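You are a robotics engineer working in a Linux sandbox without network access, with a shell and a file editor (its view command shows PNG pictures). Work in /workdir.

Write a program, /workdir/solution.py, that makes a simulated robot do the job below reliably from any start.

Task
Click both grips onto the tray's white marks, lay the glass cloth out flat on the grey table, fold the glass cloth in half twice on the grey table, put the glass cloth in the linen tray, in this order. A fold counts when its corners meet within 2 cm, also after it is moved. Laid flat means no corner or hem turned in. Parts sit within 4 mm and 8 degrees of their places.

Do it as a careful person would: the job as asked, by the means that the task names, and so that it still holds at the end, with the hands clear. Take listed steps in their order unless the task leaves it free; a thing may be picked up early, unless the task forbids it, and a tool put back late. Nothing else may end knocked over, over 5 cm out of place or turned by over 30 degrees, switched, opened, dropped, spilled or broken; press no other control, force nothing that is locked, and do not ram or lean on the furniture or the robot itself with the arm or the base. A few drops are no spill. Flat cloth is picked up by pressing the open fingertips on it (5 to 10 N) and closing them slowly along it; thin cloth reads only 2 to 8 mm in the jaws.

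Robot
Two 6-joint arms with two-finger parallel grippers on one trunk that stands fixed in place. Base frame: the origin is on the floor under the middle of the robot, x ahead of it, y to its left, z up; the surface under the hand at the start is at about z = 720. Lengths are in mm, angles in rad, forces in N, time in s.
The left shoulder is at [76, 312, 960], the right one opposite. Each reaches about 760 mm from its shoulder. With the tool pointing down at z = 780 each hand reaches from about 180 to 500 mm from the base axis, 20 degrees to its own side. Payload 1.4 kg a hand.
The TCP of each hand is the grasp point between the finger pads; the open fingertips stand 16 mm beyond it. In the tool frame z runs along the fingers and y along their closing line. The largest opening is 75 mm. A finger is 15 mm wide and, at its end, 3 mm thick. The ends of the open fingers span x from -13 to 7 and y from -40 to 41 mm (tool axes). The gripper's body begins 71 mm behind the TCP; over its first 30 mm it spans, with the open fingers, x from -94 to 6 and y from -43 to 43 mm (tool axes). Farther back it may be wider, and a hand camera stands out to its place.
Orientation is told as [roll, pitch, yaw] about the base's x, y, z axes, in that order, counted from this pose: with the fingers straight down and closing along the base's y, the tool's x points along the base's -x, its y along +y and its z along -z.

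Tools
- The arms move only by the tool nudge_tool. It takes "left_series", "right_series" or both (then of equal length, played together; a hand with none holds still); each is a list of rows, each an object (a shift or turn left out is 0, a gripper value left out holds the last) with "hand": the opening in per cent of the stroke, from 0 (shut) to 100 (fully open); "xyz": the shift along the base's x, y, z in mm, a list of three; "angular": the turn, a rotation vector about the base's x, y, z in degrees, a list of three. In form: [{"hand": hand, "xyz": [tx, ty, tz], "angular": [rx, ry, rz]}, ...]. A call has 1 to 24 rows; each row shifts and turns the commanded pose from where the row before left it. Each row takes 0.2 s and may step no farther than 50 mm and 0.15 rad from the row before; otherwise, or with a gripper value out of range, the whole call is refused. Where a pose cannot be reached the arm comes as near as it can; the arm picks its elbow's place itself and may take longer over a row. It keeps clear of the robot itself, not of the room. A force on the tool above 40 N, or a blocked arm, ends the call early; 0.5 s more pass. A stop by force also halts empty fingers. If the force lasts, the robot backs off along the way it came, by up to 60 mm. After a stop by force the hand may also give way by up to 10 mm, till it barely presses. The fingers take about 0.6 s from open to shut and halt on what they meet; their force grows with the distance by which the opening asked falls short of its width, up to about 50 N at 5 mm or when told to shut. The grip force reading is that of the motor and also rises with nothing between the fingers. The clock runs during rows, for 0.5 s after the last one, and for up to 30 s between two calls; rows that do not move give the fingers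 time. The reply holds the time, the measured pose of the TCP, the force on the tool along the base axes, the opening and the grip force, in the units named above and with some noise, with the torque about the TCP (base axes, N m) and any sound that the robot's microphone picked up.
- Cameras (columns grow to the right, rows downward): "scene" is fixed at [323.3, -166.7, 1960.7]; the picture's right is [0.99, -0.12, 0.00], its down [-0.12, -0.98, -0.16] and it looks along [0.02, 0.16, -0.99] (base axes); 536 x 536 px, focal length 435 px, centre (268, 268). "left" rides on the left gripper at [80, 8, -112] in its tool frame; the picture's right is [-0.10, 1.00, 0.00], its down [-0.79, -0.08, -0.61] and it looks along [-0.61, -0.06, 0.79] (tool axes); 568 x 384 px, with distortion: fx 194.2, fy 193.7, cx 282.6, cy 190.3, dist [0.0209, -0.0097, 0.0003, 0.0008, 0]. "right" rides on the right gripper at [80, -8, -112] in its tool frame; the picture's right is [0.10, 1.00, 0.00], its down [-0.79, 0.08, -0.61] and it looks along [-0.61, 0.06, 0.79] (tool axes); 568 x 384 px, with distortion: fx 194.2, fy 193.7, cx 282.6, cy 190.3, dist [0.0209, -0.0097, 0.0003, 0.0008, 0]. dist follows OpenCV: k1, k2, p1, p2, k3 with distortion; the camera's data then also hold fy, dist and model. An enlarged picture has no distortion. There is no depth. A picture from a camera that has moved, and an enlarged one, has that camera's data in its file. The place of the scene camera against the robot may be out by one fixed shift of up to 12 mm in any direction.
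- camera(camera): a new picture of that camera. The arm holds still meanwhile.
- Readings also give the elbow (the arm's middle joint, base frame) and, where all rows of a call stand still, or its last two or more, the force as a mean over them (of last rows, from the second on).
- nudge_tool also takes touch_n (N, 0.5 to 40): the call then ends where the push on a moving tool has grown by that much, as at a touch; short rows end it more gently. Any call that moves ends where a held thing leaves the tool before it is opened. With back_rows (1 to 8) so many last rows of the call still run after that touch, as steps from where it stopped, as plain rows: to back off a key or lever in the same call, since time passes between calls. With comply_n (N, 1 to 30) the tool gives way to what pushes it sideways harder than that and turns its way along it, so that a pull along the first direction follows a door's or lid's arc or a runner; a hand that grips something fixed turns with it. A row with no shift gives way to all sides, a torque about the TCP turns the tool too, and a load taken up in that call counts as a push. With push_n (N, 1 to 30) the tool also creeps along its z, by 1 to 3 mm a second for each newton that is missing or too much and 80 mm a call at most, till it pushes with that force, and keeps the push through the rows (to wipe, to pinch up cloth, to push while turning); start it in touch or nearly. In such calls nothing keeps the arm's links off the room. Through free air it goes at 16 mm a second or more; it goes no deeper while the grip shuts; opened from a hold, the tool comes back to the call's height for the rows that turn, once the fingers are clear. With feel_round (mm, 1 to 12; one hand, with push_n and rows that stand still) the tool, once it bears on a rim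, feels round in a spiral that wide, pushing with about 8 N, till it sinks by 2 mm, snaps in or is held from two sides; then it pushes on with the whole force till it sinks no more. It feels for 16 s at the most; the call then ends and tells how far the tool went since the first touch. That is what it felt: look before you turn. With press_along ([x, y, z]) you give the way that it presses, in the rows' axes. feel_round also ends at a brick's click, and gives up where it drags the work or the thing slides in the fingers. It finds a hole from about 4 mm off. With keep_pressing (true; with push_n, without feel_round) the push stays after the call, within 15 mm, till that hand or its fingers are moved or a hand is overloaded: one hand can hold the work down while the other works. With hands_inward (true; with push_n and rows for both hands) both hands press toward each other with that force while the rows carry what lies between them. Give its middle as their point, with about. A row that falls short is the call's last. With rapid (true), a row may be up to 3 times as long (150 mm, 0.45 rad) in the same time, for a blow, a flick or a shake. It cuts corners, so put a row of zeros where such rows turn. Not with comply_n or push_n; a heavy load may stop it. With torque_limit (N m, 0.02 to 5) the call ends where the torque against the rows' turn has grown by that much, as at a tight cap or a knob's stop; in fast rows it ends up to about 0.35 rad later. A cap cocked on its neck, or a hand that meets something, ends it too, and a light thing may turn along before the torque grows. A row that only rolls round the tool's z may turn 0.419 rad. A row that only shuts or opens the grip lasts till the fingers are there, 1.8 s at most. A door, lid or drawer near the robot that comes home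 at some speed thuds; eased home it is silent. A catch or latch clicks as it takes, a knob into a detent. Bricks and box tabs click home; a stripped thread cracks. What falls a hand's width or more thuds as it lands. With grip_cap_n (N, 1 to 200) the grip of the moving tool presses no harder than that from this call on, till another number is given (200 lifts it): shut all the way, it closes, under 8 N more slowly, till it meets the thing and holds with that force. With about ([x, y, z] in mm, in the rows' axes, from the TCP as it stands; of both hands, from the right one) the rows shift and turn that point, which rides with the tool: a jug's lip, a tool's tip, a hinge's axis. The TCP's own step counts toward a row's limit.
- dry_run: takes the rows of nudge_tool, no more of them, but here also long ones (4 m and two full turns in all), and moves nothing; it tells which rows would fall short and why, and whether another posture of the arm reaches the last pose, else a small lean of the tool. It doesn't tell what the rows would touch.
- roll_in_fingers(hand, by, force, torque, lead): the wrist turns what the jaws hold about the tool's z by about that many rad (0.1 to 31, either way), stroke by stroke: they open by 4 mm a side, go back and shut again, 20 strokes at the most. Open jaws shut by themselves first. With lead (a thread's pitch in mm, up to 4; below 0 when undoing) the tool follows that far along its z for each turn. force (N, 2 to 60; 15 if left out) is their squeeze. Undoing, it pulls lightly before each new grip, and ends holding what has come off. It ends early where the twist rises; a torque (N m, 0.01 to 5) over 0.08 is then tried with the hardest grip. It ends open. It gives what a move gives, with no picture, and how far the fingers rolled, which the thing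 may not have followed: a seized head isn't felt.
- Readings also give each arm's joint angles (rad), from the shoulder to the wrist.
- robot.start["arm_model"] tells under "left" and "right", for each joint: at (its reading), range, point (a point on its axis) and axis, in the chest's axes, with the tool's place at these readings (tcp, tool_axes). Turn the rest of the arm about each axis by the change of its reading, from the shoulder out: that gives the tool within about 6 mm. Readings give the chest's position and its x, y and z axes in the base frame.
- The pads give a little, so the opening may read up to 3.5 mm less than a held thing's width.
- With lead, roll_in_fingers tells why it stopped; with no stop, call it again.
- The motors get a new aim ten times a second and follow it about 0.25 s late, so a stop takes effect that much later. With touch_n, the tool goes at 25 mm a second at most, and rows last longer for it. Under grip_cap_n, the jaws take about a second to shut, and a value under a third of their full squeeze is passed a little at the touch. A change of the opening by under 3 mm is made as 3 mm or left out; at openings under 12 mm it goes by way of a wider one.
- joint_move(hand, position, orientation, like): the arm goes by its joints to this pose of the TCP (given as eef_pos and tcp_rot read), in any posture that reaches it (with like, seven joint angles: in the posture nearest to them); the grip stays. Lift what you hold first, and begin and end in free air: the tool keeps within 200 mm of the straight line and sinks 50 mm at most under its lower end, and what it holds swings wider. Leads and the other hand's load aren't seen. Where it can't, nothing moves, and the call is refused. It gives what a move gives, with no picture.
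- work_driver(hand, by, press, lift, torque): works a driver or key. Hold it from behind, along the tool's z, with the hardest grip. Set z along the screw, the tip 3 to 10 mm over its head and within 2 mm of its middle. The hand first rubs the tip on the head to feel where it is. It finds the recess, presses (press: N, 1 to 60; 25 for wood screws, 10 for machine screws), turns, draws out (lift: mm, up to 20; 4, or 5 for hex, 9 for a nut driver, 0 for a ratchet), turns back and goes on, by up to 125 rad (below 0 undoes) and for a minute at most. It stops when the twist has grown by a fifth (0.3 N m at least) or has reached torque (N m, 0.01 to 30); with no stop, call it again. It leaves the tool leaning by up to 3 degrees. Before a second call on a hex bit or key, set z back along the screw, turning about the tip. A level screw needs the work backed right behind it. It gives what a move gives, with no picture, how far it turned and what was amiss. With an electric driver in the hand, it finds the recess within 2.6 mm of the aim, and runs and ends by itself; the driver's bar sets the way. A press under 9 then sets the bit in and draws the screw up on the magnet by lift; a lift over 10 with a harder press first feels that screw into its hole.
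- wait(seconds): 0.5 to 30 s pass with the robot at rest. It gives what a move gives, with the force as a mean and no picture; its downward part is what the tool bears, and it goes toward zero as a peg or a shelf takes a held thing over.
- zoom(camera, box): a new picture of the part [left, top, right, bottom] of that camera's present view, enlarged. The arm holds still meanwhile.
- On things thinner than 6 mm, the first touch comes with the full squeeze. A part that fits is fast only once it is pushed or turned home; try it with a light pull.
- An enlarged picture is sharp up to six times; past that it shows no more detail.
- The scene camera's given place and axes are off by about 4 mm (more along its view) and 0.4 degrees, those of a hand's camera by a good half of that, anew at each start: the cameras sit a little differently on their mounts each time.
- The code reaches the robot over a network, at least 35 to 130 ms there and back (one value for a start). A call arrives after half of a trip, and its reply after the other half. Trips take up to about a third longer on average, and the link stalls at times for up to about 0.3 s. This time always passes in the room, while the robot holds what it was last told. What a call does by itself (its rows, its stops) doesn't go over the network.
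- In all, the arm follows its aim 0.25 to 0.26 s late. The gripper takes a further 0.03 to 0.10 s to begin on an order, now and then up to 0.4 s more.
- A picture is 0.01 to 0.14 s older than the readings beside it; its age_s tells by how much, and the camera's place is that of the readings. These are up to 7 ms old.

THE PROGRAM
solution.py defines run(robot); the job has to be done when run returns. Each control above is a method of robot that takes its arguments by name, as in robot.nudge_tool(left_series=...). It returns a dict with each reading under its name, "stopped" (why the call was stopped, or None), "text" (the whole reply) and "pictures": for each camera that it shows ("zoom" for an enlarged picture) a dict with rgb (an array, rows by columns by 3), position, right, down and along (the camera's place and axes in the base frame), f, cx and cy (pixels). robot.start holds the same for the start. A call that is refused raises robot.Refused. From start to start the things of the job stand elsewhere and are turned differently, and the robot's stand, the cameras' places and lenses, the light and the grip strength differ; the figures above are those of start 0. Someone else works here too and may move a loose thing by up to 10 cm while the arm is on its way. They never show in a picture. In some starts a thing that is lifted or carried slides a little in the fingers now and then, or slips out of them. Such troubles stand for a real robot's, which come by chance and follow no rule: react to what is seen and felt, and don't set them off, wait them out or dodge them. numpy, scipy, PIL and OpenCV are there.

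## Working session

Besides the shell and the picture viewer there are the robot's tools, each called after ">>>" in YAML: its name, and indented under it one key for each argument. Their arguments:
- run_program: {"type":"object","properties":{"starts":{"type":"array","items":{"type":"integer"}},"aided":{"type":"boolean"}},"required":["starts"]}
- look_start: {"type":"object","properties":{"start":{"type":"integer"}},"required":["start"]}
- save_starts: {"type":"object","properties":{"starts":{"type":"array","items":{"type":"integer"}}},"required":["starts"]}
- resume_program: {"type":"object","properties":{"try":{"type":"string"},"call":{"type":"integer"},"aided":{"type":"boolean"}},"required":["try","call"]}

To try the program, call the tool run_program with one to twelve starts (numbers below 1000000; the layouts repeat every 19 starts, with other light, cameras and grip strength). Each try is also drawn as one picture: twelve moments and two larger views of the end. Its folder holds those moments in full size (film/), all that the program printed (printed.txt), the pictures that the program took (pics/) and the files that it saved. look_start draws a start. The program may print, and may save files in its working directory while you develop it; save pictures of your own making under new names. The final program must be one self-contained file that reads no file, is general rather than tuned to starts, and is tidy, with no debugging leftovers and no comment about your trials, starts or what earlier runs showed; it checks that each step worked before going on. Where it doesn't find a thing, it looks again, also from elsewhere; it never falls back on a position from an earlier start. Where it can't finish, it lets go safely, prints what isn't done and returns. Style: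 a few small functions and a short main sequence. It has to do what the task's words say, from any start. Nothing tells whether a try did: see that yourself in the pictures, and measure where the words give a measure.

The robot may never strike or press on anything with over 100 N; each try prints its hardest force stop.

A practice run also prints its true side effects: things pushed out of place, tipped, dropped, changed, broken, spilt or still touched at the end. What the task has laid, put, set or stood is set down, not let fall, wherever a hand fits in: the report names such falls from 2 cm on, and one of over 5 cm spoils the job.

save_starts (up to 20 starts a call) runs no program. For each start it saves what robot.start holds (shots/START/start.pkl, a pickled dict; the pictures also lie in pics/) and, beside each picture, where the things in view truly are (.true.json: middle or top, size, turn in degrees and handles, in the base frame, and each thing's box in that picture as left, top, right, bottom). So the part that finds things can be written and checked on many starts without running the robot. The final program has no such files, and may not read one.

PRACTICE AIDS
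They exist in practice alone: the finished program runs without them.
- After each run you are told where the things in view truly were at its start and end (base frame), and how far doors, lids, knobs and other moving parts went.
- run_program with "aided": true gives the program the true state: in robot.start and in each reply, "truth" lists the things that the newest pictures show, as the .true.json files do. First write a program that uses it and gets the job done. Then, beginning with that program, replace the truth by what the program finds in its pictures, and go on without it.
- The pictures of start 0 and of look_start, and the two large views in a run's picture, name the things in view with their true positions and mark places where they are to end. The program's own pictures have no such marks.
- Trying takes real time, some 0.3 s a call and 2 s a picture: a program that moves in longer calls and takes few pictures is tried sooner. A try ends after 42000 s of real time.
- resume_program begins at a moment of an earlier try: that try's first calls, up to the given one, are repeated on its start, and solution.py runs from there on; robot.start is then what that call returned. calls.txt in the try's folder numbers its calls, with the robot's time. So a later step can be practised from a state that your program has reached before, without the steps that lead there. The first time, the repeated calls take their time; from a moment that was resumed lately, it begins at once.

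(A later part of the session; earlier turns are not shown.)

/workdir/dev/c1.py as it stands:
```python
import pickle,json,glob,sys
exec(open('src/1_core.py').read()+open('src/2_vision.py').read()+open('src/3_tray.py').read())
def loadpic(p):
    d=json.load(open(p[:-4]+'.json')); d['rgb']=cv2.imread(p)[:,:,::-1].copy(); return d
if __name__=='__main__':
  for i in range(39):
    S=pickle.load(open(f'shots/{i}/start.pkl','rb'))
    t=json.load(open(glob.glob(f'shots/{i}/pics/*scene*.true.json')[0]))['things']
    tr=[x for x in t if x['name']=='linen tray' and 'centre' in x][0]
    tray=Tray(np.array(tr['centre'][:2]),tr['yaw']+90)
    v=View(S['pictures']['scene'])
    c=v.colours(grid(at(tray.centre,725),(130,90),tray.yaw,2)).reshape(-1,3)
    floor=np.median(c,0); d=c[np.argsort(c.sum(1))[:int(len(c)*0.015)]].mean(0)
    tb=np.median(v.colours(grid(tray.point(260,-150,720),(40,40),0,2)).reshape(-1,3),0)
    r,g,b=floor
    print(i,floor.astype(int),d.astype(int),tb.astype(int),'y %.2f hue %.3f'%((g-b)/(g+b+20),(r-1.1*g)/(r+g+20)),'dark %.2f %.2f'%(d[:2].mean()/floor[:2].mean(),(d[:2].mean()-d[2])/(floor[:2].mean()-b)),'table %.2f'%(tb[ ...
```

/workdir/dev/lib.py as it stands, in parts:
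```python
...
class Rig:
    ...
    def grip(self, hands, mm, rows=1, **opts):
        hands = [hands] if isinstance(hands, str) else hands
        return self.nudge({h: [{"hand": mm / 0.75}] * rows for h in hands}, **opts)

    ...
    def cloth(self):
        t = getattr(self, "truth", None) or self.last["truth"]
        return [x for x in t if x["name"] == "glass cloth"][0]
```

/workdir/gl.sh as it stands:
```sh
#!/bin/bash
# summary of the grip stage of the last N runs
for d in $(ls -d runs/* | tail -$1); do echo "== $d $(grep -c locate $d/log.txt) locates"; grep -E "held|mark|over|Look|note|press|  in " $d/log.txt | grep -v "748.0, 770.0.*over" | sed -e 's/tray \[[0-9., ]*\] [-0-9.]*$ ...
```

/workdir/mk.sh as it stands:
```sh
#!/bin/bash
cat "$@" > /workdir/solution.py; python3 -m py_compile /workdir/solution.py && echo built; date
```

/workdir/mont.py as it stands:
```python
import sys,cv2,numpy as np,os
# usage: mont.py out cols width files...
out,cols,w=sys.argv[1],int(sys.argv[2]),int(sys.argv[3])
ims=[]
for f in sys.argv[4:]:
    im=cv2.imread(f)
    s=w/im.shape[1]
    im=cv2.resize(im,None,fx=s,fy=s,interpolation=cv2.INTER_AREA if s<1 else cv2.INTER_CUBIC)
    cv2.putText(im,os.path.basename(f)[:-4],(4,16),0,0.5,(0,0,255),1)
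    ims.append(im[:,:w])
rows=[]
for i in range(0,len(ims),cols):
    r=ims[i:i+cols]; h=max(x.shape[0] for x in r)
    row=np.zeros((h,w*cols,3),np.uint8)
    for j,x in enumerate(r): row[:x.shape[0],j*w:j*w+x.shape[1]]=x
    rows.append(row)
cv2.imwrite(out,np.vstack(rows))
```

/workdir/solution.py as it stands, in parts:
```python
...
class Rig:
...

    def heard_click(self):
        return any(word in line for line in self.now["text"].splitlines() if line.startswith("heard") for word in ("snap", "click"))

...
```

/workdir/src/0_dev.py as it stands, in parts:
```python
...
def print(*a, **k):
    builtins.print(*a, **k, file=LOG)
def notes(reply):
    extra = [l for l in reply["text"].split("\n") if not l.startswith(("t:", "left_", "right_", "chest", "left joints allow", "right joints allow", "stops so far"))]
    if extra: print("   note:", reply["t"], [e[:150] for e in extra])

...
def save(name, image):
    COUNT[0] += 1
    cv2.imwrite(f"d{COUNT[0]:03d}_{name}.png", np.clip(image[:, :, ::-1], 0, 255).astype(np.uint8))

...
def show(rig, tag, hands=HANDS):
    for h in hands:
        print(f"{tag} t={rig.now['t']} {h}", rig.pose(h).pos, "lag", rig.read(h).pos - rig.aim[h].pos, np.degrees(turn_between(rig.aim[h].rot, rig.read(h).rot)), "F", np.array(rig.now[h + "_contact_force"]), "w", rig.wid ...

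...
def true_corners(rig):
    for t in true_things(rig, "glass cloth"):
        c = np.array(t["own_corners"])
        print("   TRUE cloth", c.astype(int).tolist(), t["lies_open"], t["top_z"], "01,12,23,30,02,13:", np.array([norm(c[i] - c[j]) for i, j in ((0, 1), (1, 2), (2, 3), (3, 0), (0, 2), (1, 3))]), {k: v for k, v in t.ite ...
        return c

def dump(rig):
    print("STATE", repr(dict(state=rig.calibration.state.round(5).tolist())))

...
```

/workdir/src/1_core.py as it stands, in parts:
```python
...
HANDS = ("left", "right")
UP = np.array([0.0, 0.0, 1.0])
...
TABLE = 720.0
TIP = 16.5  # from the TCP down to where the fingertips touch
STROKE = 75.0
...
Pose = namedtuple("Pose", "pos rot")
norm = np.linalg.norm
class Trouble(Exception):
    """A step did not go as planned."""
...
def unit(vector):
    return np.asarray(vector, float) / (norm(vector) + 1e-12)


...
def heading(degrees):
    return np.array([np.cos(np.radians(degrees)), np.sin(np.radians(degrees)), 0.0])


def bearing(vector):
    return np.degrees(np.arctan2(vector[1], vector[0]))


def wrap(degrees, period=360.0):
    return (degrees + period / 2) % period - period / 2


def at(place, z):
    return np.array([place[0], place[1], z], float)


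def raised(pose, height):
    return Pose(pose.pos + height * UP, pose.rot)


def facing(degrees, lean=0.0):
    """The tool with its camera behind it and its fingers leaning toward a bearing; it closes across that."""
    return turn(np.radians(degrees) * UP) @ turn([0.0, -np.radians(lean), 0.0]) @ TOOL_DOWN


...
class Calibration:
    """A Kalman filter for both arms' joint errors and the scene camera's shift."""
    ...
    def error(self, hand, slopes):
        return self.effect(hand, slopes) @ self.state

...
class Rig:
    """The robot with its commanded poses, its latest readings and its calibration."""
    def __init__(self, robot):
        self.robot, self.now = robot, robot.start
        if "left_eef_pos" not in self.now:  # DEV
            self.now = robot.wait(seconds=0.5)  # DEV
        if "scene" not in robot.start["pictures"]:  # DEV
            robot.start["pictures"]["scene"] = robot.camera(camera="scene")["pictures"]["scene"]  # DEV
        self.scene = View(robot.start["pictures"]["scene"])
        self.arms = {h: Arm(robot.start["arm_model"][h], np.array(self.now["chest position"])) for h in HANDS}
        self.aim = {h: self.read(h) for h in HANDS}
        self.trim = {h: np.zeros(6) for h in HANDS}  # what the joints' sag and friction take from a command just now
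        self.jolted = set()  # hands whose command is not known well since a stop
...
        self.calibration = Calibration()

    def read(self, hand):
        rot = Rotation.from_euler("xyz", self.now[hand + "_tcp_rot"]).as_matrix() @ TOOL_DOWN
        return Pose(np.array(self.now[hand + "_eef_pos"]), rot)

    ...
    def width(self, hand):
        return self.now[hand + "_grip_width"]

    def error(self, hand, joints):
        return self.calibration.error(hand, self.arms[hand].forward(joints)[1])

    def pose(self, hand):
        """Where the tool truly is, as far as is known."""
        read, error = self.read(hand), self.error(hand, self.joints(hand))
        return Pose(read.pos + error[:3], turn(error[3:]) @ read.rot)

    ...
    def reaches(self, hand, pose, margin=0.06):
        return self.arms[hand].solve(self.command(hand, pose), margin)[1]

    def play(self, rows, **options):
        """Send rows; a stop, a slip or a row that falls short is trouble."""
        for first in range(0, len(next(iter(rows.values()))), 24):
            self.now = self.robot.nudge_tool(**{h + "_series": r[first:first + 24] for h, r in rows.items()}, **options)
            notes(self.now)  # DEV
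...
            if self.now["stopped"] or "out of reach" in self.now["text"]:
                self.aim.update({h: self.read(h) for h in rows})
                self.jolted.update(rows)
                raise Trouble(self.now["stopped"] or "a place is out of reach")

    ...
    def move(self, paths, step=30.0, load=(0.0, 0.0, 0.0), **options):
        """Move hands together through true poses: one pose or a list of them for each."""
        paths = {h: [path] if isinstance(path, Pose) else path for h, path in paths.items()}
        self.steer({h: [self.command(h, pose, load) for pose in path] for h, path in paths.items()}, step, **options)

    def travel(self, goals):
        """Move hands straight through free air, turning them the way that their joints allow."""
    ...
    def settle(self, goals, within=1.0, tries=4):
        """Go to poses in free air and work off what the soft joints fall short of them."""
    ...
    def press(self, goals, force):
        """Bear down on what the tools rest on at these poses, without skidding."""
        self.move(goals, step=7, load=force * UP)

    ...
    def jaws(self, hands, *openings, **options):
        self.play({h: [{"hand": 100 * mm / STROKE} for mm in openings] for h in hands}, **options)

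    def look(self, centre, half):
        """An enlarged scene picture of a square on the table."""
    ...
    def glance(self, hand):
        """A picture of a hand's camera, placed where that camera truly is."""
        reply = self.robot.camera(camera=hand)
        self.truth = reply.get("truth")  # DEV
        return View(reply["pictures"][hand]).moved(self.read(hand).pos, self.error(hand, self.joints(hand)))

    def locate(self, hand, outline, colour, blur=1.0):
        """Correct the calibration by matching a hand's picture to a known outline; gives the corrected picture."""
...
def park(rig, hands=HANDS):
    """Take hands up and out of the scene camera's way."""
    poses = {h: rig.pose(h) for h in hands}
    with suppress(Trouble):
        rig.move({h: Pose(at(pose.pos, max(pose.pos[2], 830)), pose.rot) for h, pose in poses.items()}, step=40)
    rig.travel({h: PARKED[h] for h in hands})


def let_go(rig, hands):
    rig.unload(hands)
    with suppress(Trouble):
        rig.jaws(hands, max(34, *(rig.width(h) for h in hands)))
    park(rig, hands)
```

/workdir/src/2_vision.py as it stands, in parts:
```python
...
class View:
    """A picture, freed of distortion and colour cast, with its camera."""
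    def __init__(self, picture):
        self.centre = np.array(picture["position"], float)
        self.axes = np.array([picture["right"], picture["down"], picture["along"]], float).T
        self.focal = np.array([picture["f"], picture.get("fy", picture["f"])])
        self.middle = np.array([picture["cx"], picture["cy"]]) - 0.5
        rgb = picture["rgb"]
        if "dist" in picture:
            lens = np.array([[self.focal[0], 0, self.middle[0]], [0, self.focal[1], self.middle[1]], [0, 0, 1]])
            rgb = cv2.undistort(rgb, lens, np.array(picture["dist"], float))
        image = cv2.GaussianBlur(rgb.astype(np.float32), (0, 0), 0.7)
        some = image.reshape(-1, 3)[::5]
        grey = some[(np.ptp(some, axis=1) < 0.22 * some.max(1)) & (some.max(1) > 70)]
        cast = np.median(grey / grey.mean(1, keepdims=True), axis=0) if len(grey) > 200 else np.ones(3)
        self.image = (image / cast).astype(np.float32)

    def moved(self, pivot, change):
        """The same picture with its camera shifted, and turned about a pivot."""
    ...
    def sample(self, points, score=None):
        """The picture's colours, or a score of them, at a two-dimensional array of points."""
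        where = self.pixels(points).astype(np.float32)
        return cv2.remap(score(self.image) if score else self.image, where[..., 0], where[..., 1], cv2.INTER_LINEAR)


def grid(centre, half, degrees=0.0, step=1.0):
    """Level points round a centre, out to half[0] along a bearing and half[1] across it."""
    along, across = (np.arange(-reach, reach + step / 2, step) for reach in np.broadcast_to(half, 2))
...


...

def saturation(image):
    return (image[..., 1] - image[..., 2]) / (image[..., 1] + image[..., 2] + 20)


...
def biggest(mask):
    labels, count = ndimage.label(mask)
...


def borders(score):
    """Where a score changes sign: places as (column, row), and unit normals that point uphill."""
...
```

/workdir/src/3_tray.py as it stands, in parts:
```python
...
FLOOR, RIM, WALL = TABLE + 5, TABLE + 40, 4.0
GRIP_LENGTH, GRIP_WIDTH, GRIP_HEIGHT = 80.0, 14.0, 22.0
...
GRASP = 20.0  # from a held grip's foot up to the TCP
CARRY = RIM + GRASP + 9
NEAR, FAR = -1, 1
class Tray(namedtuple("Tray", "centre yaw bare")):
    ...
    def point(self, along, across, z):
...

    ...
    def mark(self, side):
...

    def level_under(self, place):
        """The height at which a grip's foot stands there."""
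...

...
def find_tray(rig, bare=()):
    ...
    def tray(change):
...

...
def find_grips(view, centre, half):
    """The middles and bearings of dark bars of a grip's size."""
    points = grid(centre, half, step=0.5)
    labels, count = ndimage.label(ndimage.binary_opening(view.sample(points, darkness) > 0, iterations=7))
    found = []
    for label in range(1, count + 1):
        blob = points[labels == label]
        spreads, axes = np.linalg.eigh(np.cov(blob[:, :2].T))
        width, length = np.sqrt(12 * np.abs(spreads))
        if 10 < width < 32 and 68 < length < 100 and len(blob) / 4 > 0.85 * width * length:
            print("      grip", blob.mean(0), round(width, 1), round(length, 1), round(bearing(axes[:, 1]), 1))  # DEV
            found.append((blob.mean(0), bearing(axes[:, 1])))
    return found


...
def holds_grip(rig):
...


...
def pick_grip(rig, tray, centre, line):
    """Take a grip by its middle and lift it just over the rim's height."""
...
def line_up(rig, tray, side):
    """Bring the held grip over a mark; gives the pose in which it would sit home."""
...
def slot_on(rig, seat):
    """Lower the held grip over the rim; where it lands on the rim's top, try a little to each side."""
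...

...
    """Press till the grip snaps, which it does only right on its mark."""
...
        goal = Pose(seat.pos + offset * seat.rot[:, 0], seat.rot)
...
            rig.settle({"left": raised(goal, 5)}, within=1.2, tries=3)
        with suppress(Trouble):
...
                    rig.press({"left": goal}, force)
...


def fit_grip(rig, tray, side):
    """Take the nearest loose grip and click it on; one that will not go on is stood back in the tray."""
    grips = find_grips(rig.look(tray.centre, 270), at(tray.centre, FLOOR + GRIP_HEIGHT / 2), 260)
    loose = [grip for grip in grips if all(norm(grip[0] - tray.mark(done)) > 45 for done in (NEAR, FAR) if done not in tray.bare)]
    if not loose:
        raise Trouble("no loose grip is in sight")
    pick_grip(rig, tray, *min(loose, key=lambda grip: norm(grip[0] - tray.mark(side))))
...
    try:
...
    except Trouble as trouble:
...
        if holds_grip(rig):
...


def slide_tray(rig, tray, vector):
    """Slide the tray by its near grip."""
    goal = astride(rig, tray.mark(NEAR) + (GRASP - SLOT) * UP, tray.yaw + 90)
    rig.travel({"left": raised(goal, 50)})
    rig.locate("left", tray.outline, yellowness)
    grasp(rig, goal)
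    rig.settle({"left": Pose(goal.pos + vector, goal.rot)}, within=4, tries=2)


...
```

```bash
cd /workdir && head -12 runs/018_start24/log.txt | cut -c1-200; sed -n 8,22p runs/018_start24/calls.txt | tr '\n' ';'; python3 - <<'EOF'
s=open('src/1_core.py').read()
a=s.index("    def heard_click"); b=s.index("    def error(self, hand, joints)")
s=s[:a]+s[b:]
s=s.replace('''            notes(self.now)  # DEV
''','''            notes(self.now)  # DEV
            self.clicks += any(line.startswith("heard") and ("snap" in line or "click" in line) for line in self.now["text"].splitlines())
''').replace('''        self.calibration = Calibration()
''','''        self.clicks = 0
        self.calibration = Calibration()
''')
open('src/1_core.py','w').write(s)
s=open('src/3_tray.py').read()
a=s.index("def press_home"); b=s.index("def slide_tray")
s=s[:a]+'''def press_home(rig, seat, clicks):
    """Press till the grip snaps, which it does only right on its mark."""
    for offset in (0, 2.5, -2.5, 5, -5):
        goal = Pose(seat.pos + offset * seat.rot[:, 0], seat.rot)
        if rig.clicks == clicks:
            rig.settle({"left": raised(goal, 5)}, within=1.2, tries=3)
        with suppress(Trouble):
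            for force in (9, 16, 22, 27):
                if rig.clicks == clicks:
                    rig.press({"left": goal}, force)
                    print(f"      press {offset} {force}", rig.pose('left').pos - goal.pos, rig.now["left_contact_force"][2])  # DEV


def fit_grip(rig, tray, side):
    """Take the nearest loose grip and click it on; one that will not go on is stood back in the tray."""
    grips = find_grips(rig.look(tray.centre, 270), at(tray.centre, FLOOR + GRIP_HEIGHT / 2), 260)
    loose = [grip for grip in grips if all(norm(grip[0] - tray.mark(done)) > 45 for done in (NEAR, FAR) if done not in tray.bare)]
    if not loose:
        raise Trouble("no loose grip is in sight")
    pick_grip(rig, tray, *min(loose, key=lambda grip: norm(grip[0] - tray.mark(side))))
    clicks, why = rig.clicks, "the grip did not snap on"
    try:
        press_home(rig, slot_on(rig, line_up(rig, tray, side)), clicks)
    except Trouble as trouble:
        why = str(trouble)
    if rig.clicks == clicks:
        if holds_grip(rig):
            places = at(rig.pose("left").pos, CARRY), tray.point(0, 0, CARRY), tray.point(0, 0, FLOOR + GRASP)
            rig.move({"left": [Pose(place, rig.pose("left").rot) for place in places]}, step=15)
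        raise Trouble(why)


'''+s[b:]
open('src/3_tray.py','w').write(s)
EOF
python3 mont.py m.png 2 560 runs/018_start24/d00[12]*.png
```

```text
   tray [442.2 240.8] -9.68 [([447.0, 250.0, 740.0], -9.0)]
   TRUE grip  in tray [-49.8  20.5] [725.0, 747.0] yaw 0.0 tilt 0 tray [447.0, 250.0] -9.0
   TRUE grip  in tray [ 49.8 -20.5] [725.0, 747.0] yaw 0.0 tilt 0 tray [447.0, 250.0] -9.0
      grip [283.4 365.1 736. ] 25.4 72.7 87.3
      grip [396.5 268.  736. ] 15.2 84.9 80.3
      grip [488.4 212.6 736. ] 16.4 82.4 80.3
   locate#1 left chg [-1.2 -6.9  0. ] [-0.9  0.4  0.3] err [0. 0. 0.] [0. 0. 0.] sd [2.1 2.  2.8] [1.5 1.1 0.7] fit 300 / 758 chi 0.3
   locate#2 left chg [-0.9  0.2  0.3] [-0.2 -0.  -0. ] err [-1.3 -6.9  0.1] [-0.9  0.3  0.2] sd [1.  1.1 2.1] [1.4 0.9 0.6] fit 282 / 682 chi 0.2
      grip [278.4 348.9 731. ] 29.0 88.9 85.0
   note: 15.1 ['stopped in row 1 (left hand): the force on the tool passed its limit at 44 N (the readings are from after the stop); the commanded pose is now the mea']
Looking again: stopped in row 1 (left hand): the force on the tool passed its limit at 44 N (the readings are from after the stop); the commanded pose is now the measured one.
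   tray [442.4 240.6] -9.67 [([447.0, 250.0, 740.0], -9.0)]
8 8.3 s camera;9 9.5 s nudge_tool;10 9.6 s camera;11 10.7 s nudge_tool;12 11.8 s nudge_tool;13 12.7 s nudge_tool;14 13.4 s nudge_tool;15 14.2 s nudge_tool;16 15.1 s nudge_tool;17 15.9 s nudge_tool;18 16.7 s nudge_tool;19 17.4 s nudge_tool;20 19.9 s nudge_tool;21 20.0 s zoom;22 20.1 s zoom;
```

View /workdir/m.png

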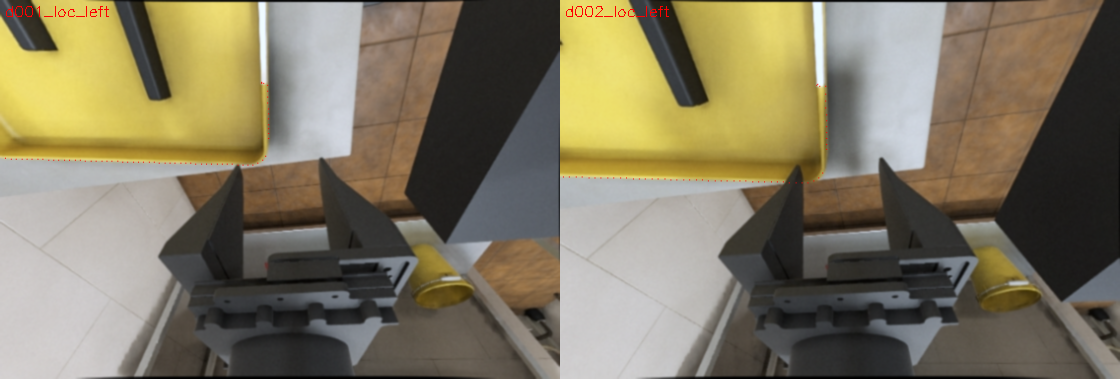

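```bash
cd /workdir && python3 - <<'EOF'
s=open('src/3_tray.py').read()
s=s.replace('''    labels, count = ndimage.label(ndimage.binary_opening(view.sample(points, darkness) > 0, iterations=7))
''','''    dark = view.sample(points, darkness)
    labels, count = ndimage.label(ndimage.binary_opening(dark > 0, iterations=7))
''').replace('''        if 10 < width < 32 and 68 < length < 100 and len(blob) / 4 > 0.85 * width * length:
            print("      grip", blob.mean(0), round(width, 1), round(length, 1), round(bearing(axes[:, 1]), 1))  # DEV''','''        if 10 < width < 32 and 68 < length < 100 and len(blob) / 4 > 0.85 * width * length and np.percentile(dark[labels == label], 85) > 0.12:
            print("      grip", blob.mean(0), round(width, 1), round(length, 1), round(bearing(axes[:, 1]), 1), round(np.percentile(dark[labels == label], 85), 2))  # DEV''')
s=s.replace("key=lambda grip: norm(grip[0] - tray.mark(side))))","key=lambda grip: (tray.level_under(grip[0]) == TABLE, norm(grip[0] - tray.mark(side)))))")
open('src/3_tray.py','w').write(s)
s=open('src/2_vision.py').read()
s=s.replace('''        self.image = (image / cast).astype(np.float32)
''','''        self.image = (image / cast).astype(np.float32)
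        self.scored = {None: self.image}
''').replace('''        return cv2.remap(score(self.image) if score else self.image, where''','''        if score not in self.scored:
            self.scored[score] = score(self.image)
        return cv2.remap(self.scored[score], where''')
s=s.replace('''def saturation(image):''','''def lightness(image):
    return image.mean(-1)


def saturation(image):''')
open('src/2_vision.py','w').write(s)
EOF
cat > src/4_see.py <<'EOF'


# ---------------------------------------------------------------- seeing the cloth

CLOTH_LEVEL = TABLE + 2
LONG, SHORT = 450.0, 320.0
STRIPE, PERIOD = 14.0, 80.0  # white stripes run along the long side, the first one on its very edge

Corner = namedtuple("Corner", "score place inward hand hemmed")
Corner.__doc__ = "A corner that lies open. Looking inward along its short edge, it is on the side of that hand."


def side_of(hand):
    return 1 if hand == "left" else -1


def box_means(image, step):
    """A function that gives, for each cell, the mean over a box at given distances (mm) from it."""
    pad = int(100 / step)
    sums = cv2.integral(np.pad(image.astype(np.float32), pad, mode="edge"))

    def mean(rows, cols):
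        (top, bottom), (left, right) = (sorted(round(mm / step) + pad for mm in span) for span in (rows, cols))
        part = lambda row, col: sums[row:row + image.shape[0], col:col + image.shape[1]]
        return (part(bottom, right) - part(top, right) - part(bottom, left) + part(top, left)) / ((bottom - top) * (right - left))

    return mean


def find_corners(view, centre, half, bearings, step=2.0):
    """Corners of the cloth: a square green patch with bare table beyond it, told apart by the nearest stripe."""
    found = []
    for inward in bearings:
        points = grid(at(centre, CLOTH_LEVEL), half, inward, step)
        green, light = box_means(view.sample(points, greenness) > 0, step), box_means(view.sample(points, lightness) + 1, step)
        for hand in HANDS:
            way = -side_of(hand) * np.array([1, 1])
            square = (green((0, 12), way * (0, 44)) + green((0, 16), way * (0, 10)) - 1 - green((-10, 0), way * (0, 44))
                      - 2 * green((-26, -10), way * (-10, 44)) - green((-10, 16), way * (-10, 0)))
            bare = np.maximum(light((-26, -18), way * (2, 42)), light((-12, -2), way * (-12, -4)))
            hem = light((-10, -4), way * (2, 42)) / bare - 1
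            stripe = green((20, 58), way * (2, 30)) - green((68, 78), way * (2, 30))
            for hemmed, score in ((True, square - 5 * np.maximum(0.09 - hem, 0)), (False, square - 0.5 * (1 - stripe) - 5 * np.maximum(hem - 0.05, 0))):
                for cell in np.argwhere((score > 0.6) & (score == ndimage.maximum_filter(score, 9))):
                    place = points[tuple(cell)] - step / 2 * (heading(inward) + heading(inward + 90)) - hemmed * STRIPE * heading(inward)
                    found.append(Corner(score[tuple(cell)], place, wrap(inward), hand, hemmed))
    best = []
    for corner in sorted(found, key=lambda corner: -corner.score):
        if all(norm(corner.place - other.place) > 30 for other in best):
            best.append(corner)
    return best
EOF
cat > dev/c4.py <<'EOF'
import sys,time; sys.path.insert(0,'dev')
from c1 import *
exec(open('src/4_see.py').read())
ims=[]
for i in (1,3,4,5,7,9,12,13,17,18):
    D=pickle.load(open(f'runs/007_start{i}/pics.pkl','rb'))
    T=[x for x in D['start']['truth'] if x['name']=='glass cloth'][0]; c=np.array(T['centre'],float)+[-40,0,0]
    v=View(D['cloth']); t=time.time()
    cs=find_corners(v,c,230,range(0,360,6))
    print(i,round(time.time()-t,1),T['own_corners'][0][:2],T['own_corners'][3][:2],[(round(k.score,2),k.place[:2].astype(int).tolist(),k.inward,k.hand[0],k.hemmed) for k in cs])
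    im=v.sample(grid(at(c,722),(165,180)))[::-1,::-1].copy()
    px=lambda p:(int(180-(p[1]-c[1])),int(165-(p[0]-c[0])))
    for k in cs:
        col=(255,0,0) if k.hemmed else (0,0,255)
        cv2.line(im,px(k.place),px(k.place+20*heading(k.inward)),col); cv2.line(im,px(k.place),px(k.place+45*heading(k.inward-90*side_of(k.hand))),col)
    ims.append(np.clip(im[:,:,::-1],0,255).astype(np.uint8))
cv2.imwrite('m.png',np.vstack([np.hstack(ims[:5]),np.hstack(ims[5:])]))
EOF
python3 dev/c4.py | sed 's/np.float64//g'
```

```text
1 0.6 [434.0, -154.0] [325.0, -360.0] [((0.93), [314, -359], -30.0, 'r', True), ((0.92), [422, -152], -24.0, 'l', True), ((0.71), [406, -196], -18.0, 'r', True)]
3 0.7 [434.0, -104.0] [325.0, -310.0] [((0.93), [434, -109], -24.0, 'l', True), ((0.91), [324, -315], -30.0, 'r', True)]
4 0.7 [384.0, -154.0] [275.0, -360.0] [((0.92), [374, -153], -18.0, 'l', True), ((0.86), [266, -359], -30.0, 'r', True), ((0.75), [360, -195], -18.0, 'r', True)]
5 0.6 [434.0, -154.0] [325.0, -360.0] [((0.95), [319, -362], -30.0, 'r', True), ((0.94), [430, -155], -24.0, 'l', True), ((0.63), [390, -254], -24.0, 'l', True)]
7 0.6 [384.0, -104.0] [275.0, -310.0] [((0.92), [265, -303], -30.0, 'r', True), ((0.89), [373, -99], -18.0, 'l', True), ((0.72), [360, -139], -18.0, 'r', True)]
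9 0.6 [484.0, -204.0] [375.0, -410.0] [((0.93), [363, -411], -30.0, 'r', True), ((0.93), [473, -204], -24.0, 'l', True)]
12 0.6 [484.0, -154.0] [375.0, -360.0] [((0.93), [484, -135], -24.0, 'l', True), ((0.91), [375, -340], -30.0, 'r', True), ((0.64), [450, -234], -36.0, 'l', True)]
13 0.6 [384.0, -54.0] [275.0, -260.0] [((0.98), [385, -51], -18.0, 'l', True), ((0.94), [278, -254], -30.0, 'r', True)]
17 0.6 [384.0, -54.0] [275.0, -260.0] [((0.94), [283, -270], -30.0, 'r', True), ((0.93), [395, -64], -24.0, 'l', True), ((0.65), [377, -104], -24.0, 'r', True)]
18 0.7 [434.0, -154.0] [325.0, -360.0] [((0.93), [427, -152], -24.0, 'l', True), ((0.9), [317, -357], -30.0, 'r', True), ((0.64), [569, -175], -126.0, 'l', False), ((0.63), [410, -195], -18.0, 'r', True)]
```

View /workdir/m.png

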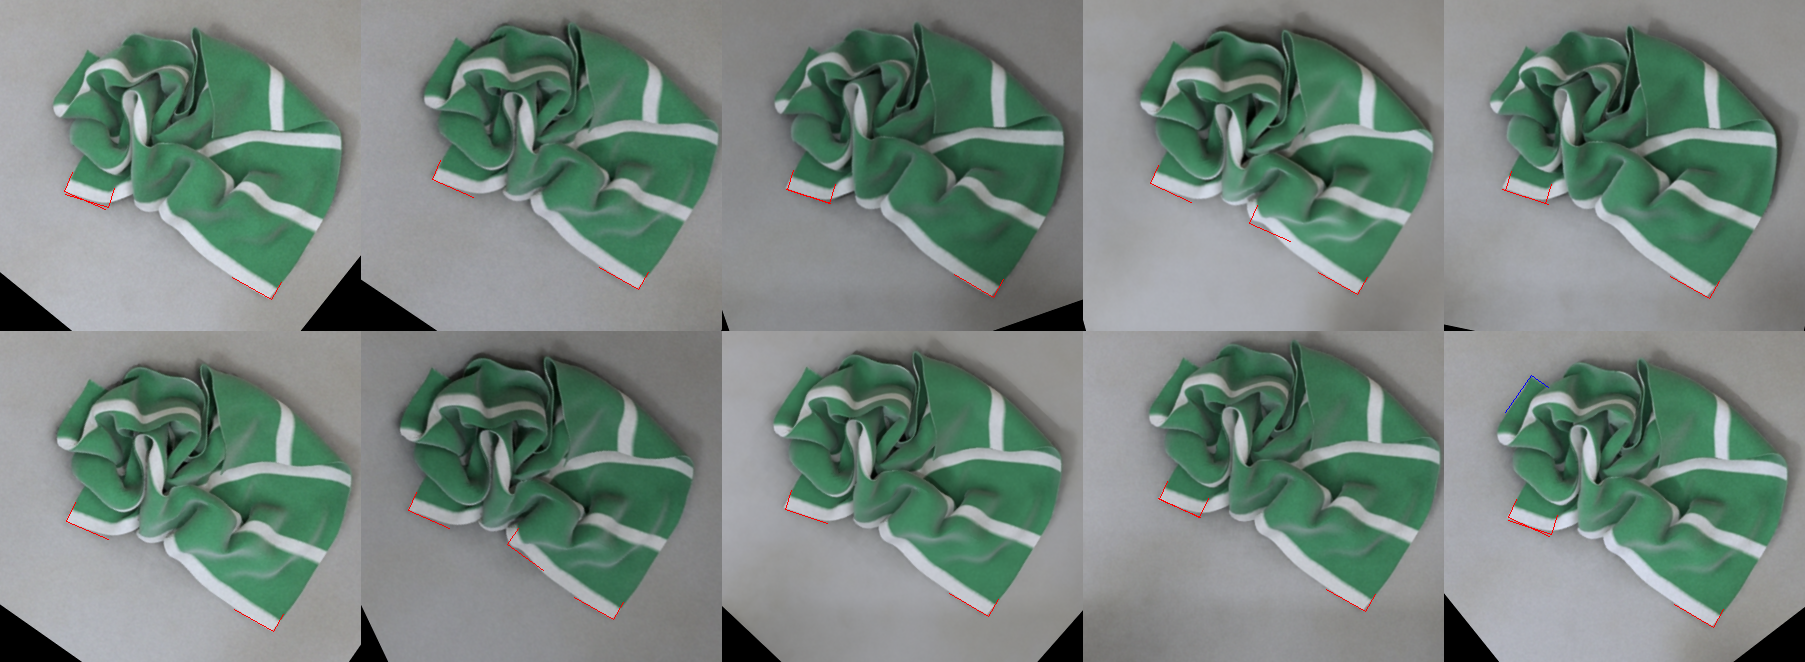

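```bash
cd /workdir
cat >> src/4_see.py <<'EOF'


class Cloth:
    """The cloth as the scene camera shows it."""

    def __init__(self, rig, centre=(480, -130), half=(330, 440)):
        points = grid(at(centre, CLOTH_LEVEL), half, step=3)
        green = rig.look(centre, max(half)).sample(points, greenness) > 0
        green = biggest(ndimage.binary_dilation(ndimage.binary_opening(green), iterations=4)) & green
        if green.sum() < 500:
            raise Trouble("the cloth is not in sight")
        low, high = points[green].min(0), points[green].max(0)
        self.middle, self.half = (low + high) / 2, (high - low)[:2] / 2 + 45
        self.view = rig.look(self.middle, self.half.max())
        self.points = grid(self.middle, self.half)
        self.green = self.view.sample(self.points, greenness)
        self.mask = self.silhouette()
        save("cloth", (self.view.sample(self.points) * np.where(self.mask & ~ndimage.binary_erosion(self.mask), 0, 1)[..., None])[::-1, ::-1]); true_corners(rig)  # DEV

    def silhouette(self):
        """Green, and what is next to it and lighter than the table."""
        green = biggest(ndimage.binary_dilation(self.green > 0, iterations=10)) & (self.green > 0)
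        gap, colours = ndimage.distance_transform_edt(~green), self.view.sample(self.points)
        light = lightness(colours)
        table = (gap > 22) & (np.ptp(colours, axis=2) < 0.15 * light) & (light > 0.6 * np.median(light[gap > 22]))
        ground = ndimage.gaussian_filter(light * table, 20) / (ndimage.gaussian_filter(table * 1.0, 20) + 1e-6)
        mask = ndimage.binary_closing(green | (gap < 18) & (light > 1.07 * ground), iterations=3)
        return biggest(ndimage.binary_opening(ndimage.binary_fill_holes(mask), iterations=2))

    def outline(self, view):
        """The borders of the green, for a cloth that lies level."""
        places, normals = borders(self.green)
        points = self.points[0, 0] + np.c_[places[:, ::-1], np.zeros(len(places))]
        return points, np.c_[normals[:, 0], -normals[:, 1], np.zeros(len(places))]

    def corners(self):
        found = find_corners(self.view, self.middle, norm(self.half), range(0, 360, 6))
        print("   corners", [(round(k.score, 2), k.place[:2].astype(int).tolist(), k.inward, k.hand, k.hemmed) for k in found])  # DEV
        return [corner for corner in found if corner.score > 0.8]
EOF
cat > src/5_cloth.py <<'EOF'


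# ---------------------------------------------------------------- handling the cloth

TOUCH = TABLE + TIP  # the TCP's height when the fingertips stand on the table
PINCH = 34.0  # the opening with which a pinch begins
INSET = (23.0, 14.0)  # from a corner to its pinch: along the long edge, and inward
NEAR_EDGE = 315.0  # where the spread cloth is to begin, clear of the trunk


def sight_tray(rig, tray):
    """Learn both arms' errors from the tray, in postures like those for the cloth."""
    for hand in HANDS:
        for across, z, degrees, lean in ((-190, 880, 40, 25), (-170, 830, 15, 30)):
            place = tray.point(-110, across, z)
            rig.travel({hand: Pose(np.r_[max(place[0], 335), place[1:]], facing(degrees, lean))})
            rig.locate(hand, tray.outline, yellowness)
        park(rig, [hand])


def leaning(rig, hand, place, degrees, leans=(30, 38, 46)):
    """The tool at a place with the first lean that reaches it."""
    for lean in leans:
        pose = Pose(place, facing(degrees, lean))
        if rig.reaches(hand, pose) and rig.reaches(hand, raised(pose, 60)):
            return pose
    raise Trouble("a place on the cloth is out of reach")


def pinch(rig, goals, opening=PINCH):
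    """Press the open fingertips on the cloth, shut them slowly and lift a little."""
    hands = list(goals)
    rig.settle({h: raised(goal, 9) for h, goal in goals.items()}, within=1.3)
    rig.move({h: raised(goal, 1) for h, goal in goals.items()}, step=8)
    rig.press(goals, 10)
    before = {h: rig.pose(h) for h in hands}  # DEV
    rig.jaws(hands, *np.linspace(opening, 12, 4)[1:], 0)
    for h in hands: print("   pinch", h, "off", before[h].pos - goals[h].pos, "tilt", np.degrees([before[h].rot[2, 1], rig.pose(h).rot[2, 1]]), "drift", round((rig.pose(h).pos - before[h].pos) @ goals[h].rot[:, 1], 1), "F", rig.now[h + "_contact_force"], "w", rig.width(h))  # DEV
    rig.move({h: [goal, raised(goal, 25)] for h, goal in goals.items()}, step=15)
    print("   widths", [rig.width(h) for h in hands])  # DEV
    if min(rig.width(h) for h in hands) < 0.8:
        raise Trouble("a pinch did not take")


def corner_pose(rig, hand, corner):
    place = corner.place - side_of(corner.hand) * INSET[0] * heading(corner.inward + 90) + INSET[1] * heading(corner.inward)
    return leaning(rig, hand, at(place, TOUCH), corner.inward)


def pinch_corners(rig, corners):
    """Pinch a corner with each of the given hands, after a close look at it."""
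    rig.jaws(list(corners), PINCH)
    above = {h: corner_pose(rig, h, corner) for h, corner in corners.items()}
    rig.travel({h: raised(pose, 110) for h, pose in above.items()})
    rig.move({h: raised(pose, 60) for h, pose in above.items()})
    goals = {}
    for hand, corner in corners.items():
        view = rig.glance(hand)
        seen = find_corners(view, corner.place, 90, corner.inward + np.arange(-12, 13, 3), step=1.0)
        print("   close", hand, [(round(k.score, 2), (k.place - corner.place)[:2].round(1).tolist(), k.inward, k.hand, k.hemmed) for k in seen])  # DEV
        seen = [other for other in seen if other[3:] == corner[3:] and norm(other.place - corner.place) < 30]
        if not seen:
            raise Trouble("the corner is no longer there")
        goals[hand] = corner_pose(rig, hand, seen[0])
    pinch(rig, goals)


def release(rig, goals, outward):
    """Stand the fingertips on the table and open them so that they smooth the pinched pleat outward."""
    rig.move({h: raised(goal, 2) for h, goal in goals.items()}, step=10)
    rig.press(goals, 4)
    for opening in (22, 44):
        rows = {h: [{"hand": 100 * opening / STROKE, "xyz": (11 * outward[h]).tolist()}] for h in goals}
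        rig.aim.update({h: Pose(rig.aim[h].pos + 11 * outward[h], rig.aim[h].rot) for h in goals})
        rig.play({h: row + [{}] for h, row in rows.items()})
    rig.move({h: Pose(goal.pos + 22 * outward[h] + 30 * UP, goal.rot) for h, goal in goals.items()}, step=15)
    park(rig, list(goals))


def draw_out(rig, hand, corner, target):
    """Draw a corner out of the heap to a place where it lies open."""
    pinch_corners(rig, {hand: corner})
    start, end = rig.pose(hand), leaning(rig, hand, at(target, TOUCH), 0)
    outward = side_of(corner.hand) * heading(90)
    approach = unit(outward - heading(0))
    top = Pose(at((start.pos + end.pos) / 2, TOUCH + 130), end.rot)
    rig.move({hand: [top, Pose(end.pos - 70 * approach + 25 * UP, end.rot), raised(end, 8)]}, step=25)
    release(rig, {hand: end}, {hand: outward})


def hang_and_lay(rig, corners, middle):
    """Lift the cloth by two corners till it hangs free, and draw it down over the table."""
    pinch_corners(rig, corners)
    span = LONG - 2 * INSET[0] - PINCH + 16

    def both(x, z, lean, span=span):
        return {h: Pose(np.array([x, middle + side_of(h) * span / 2, z]), facing(0, lean)) for h in HANDS}

    def path(*stages):
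        return {h: [stage[h] for stage in stages] for h in HANDS}

    high, end = TOUCH + SHORT + 10, NEAR_EDGE + INSET[1]
    far = next(x for x in range(int(end + SHORT + 60), 400, -10) if all(rig.reaches(h, pose) for h, pose in both(x, high, 70).items()))
    rig.move(path(both(430, TOUCH + 170, 45, span - 30), both(520, high, 65, span - 10), both(far, high, 70)), step=25)
    show(rig, f"hung {far}"); rig.robot.camera(camera="scene")  # DEV
    rig.move(path(both(end + 50, TOUCH + 25, 35), both(end, TOUCH + 8, 30)), step=20)
    show(rig, "laid")  # DEV
    release(rig, both(end, TOUCH, 30), {h: side_of(h) * heading(90) for h in HANDS})
EOF
cat > dev/s1.py <<'EOF'

def run(robot):
    rig = Rig(robot)
    park(rig)
    tray = find_tray(rig, (NEAR, FAR))
    sight_tray(rig, tray)
    middle = min(0, tray.point(0, -125, 0)[1] - 275)
    try:
        cs = Cloth(rig).corners()
        draw_out(rig, "right", [c for c in cs if c.hand == "left"][0], (390, min(middle + 170, 80)))
        cs = Cloth(rig).corners()
        hang_and_lay(rig, {h: [c for c in cs if c.hand == h and c.hemmed][0] for h in HANDS}, middle)
    except (Trouble, IndexError) as t:
        builtins.print("FAILED", t)
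        let_go(rig, HANDS)
    Cloth(rig).corners()
    dump(rig)
EOF
./mk.sh src/1_core.py src/0_dev.py src/2_vision.py src/3_tray.py src/4_see.py src/5_cloth.py dev/s1.py
```

```text
built
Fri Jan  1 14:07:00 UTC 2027
```

>>> run_program:
  starts: [0,9,17]
  aided: true

```text
start 0: the program ran to its end; ended at 63 s after 44 calls; force stops 0; side effects: none; picture: runs/019_start0/film.png
truly, at the start (base frame, mm): linen tray middle [442.0, 261.0, 740.0], turned -90.0 degrees; tray grip middle [393.0, 281.0, 736.0], turned -90.0 degrees; tray grip middle [492.0, 241.0, 736.0], turned -90.0 degrees; glass cloth middle [489.0, -268.0, 738.0], its own corners [[434.0, -154.0, 721.0], [576.0, -178.0, 721.0], [482.0, -300.0, 743.0], [325.0, -360.0, 722.0]], 30% lying open; grey table top [597.0, -61.0, 720.0], turned -90.0 degrees; linen tray top [442.0, 261.0, 725.0], turned 0.0 degrees
truly, at the end (base frame, mm): linen tray middle [442.0, 261.0, 740.0], turned -90.0 degrees; tray grip middle [393.0, 281.0, 736.0], turned -90.0 degrees; tray grip middle [492.0, 241.0, 736.0], turned -90.0 degrees; glass cloth middle [465.0, -184.0, 730.0], its own corners [[380.0, 82.0, 721.0], [582.0, -73.0, 721.0], [492.0, -266.0, 723.0], [305.0, -387.0, 722.0]], 59% lying open; grey table top [597.0, -61.0, 720.0], turned -90.0 degrees; linen tray top [442.0, 261.0, 725.0], turned 0.0 degrees
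FAILED list index out of range

start 9: the program ran to its end; ended at 99 s after 61 calls; force stops 0; side effects: none; picture: runs/019_start9/film.png
truly, at the start (base frame, mm): linen tray middle [505.0, 218.0, 740.0], turned -92.0 degrees; tray grip middle [456.0, 240.0, 736.0], turned -92.0 degrees; tray grip middle [555.0, 196.0, 736.0], turned -92.0 degrees; glass cloth middle [539.0, -318.0, 738.0], its own corners [[484.0, -204.0, 721.0], [626.0, -228.0, 721.0], [532.0, -350.0, 743.0], [375.0, -410.0, 722.0]], 30% lying open; grey table top [647.0, -111.0, 720.0], turned -90.0 degrees; linen tray top [505.0, 218.0, 725.0], turned -2.0 degrees
truly, at the end (base frame, mm): linen tray middle [505.0, 218.0, 740.0], turned -92.0 degrees; tray grip middle [456.0, 240.0, 736.0], turned -92.0 degrees; tray grip middle [555.0, 196.0, 736.0], turned -92.0 degrees; glass cloth middle [502.0, -172.0, 723.0], its own corners [[331.0, 58.0, 721.0], [638.0, 72.0, 721.0], [663.0, -420.0, 721.0], [328.0, -402.0, 721.0]], 91% lying open; grey table top [647.0, -111.0, 720.0], turned -90.0 degrees; linen tray top [505.0, 218.0, 725.0], turned -2.0 degrees

start 17: the program ran to its end; ended at 62 s after 46 calls; force stops 0; side effects: none; picture: runs/019_start17/film.png
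truly, at the start (base frame, mm): linen tray middle [397.0, 372.0, 740.0], turned -91.0 degrees; tray grip middle [348.0, 393.0, 736.0], turned -91.0 degrees; tray grip middle [447.0, 351.0, 736.0], turned -91.0 degrees; glass cloth middle [439.0, -168.0, 738.0], its own corners [[384.0, -54.0, 721.0], [526.0, -78.0, 721.0], [432.0, -200.0, 743.0], [275.0, -260.0, 722.0]], 30% lying open; grey table top [547.0, 39.0, 720.0], turned -90.0 degrees; linen tray top [397.0, 372.0, 725.0], turned -1.0 degrees
truly, at the end (base frame, mm): linen tray middle [397.0, 372.0, 740.0], turned -91.0 degrees; tray grip middle [348.0, 393.0, 736.0], turned -91.0 degrees; tray grip middle [447.0, 351.0, 736.0], turned -91.0 degrees; glass cloth middle [434.0, -87.0, 731.0], its own corners [[374.0, 125.0, 721.0], [510.0, 19.0, 722.0], [441.0, -166.0, 724.0], [273.0, -247.0, 722.0]], 45% lying open; grey table top [547.0, 39.0, 720.0], turned -90.0 degrees; linen tray top [397.0, 372.0, 725.0], turned -1.0 degrees
FAILED a place is out of reach
```

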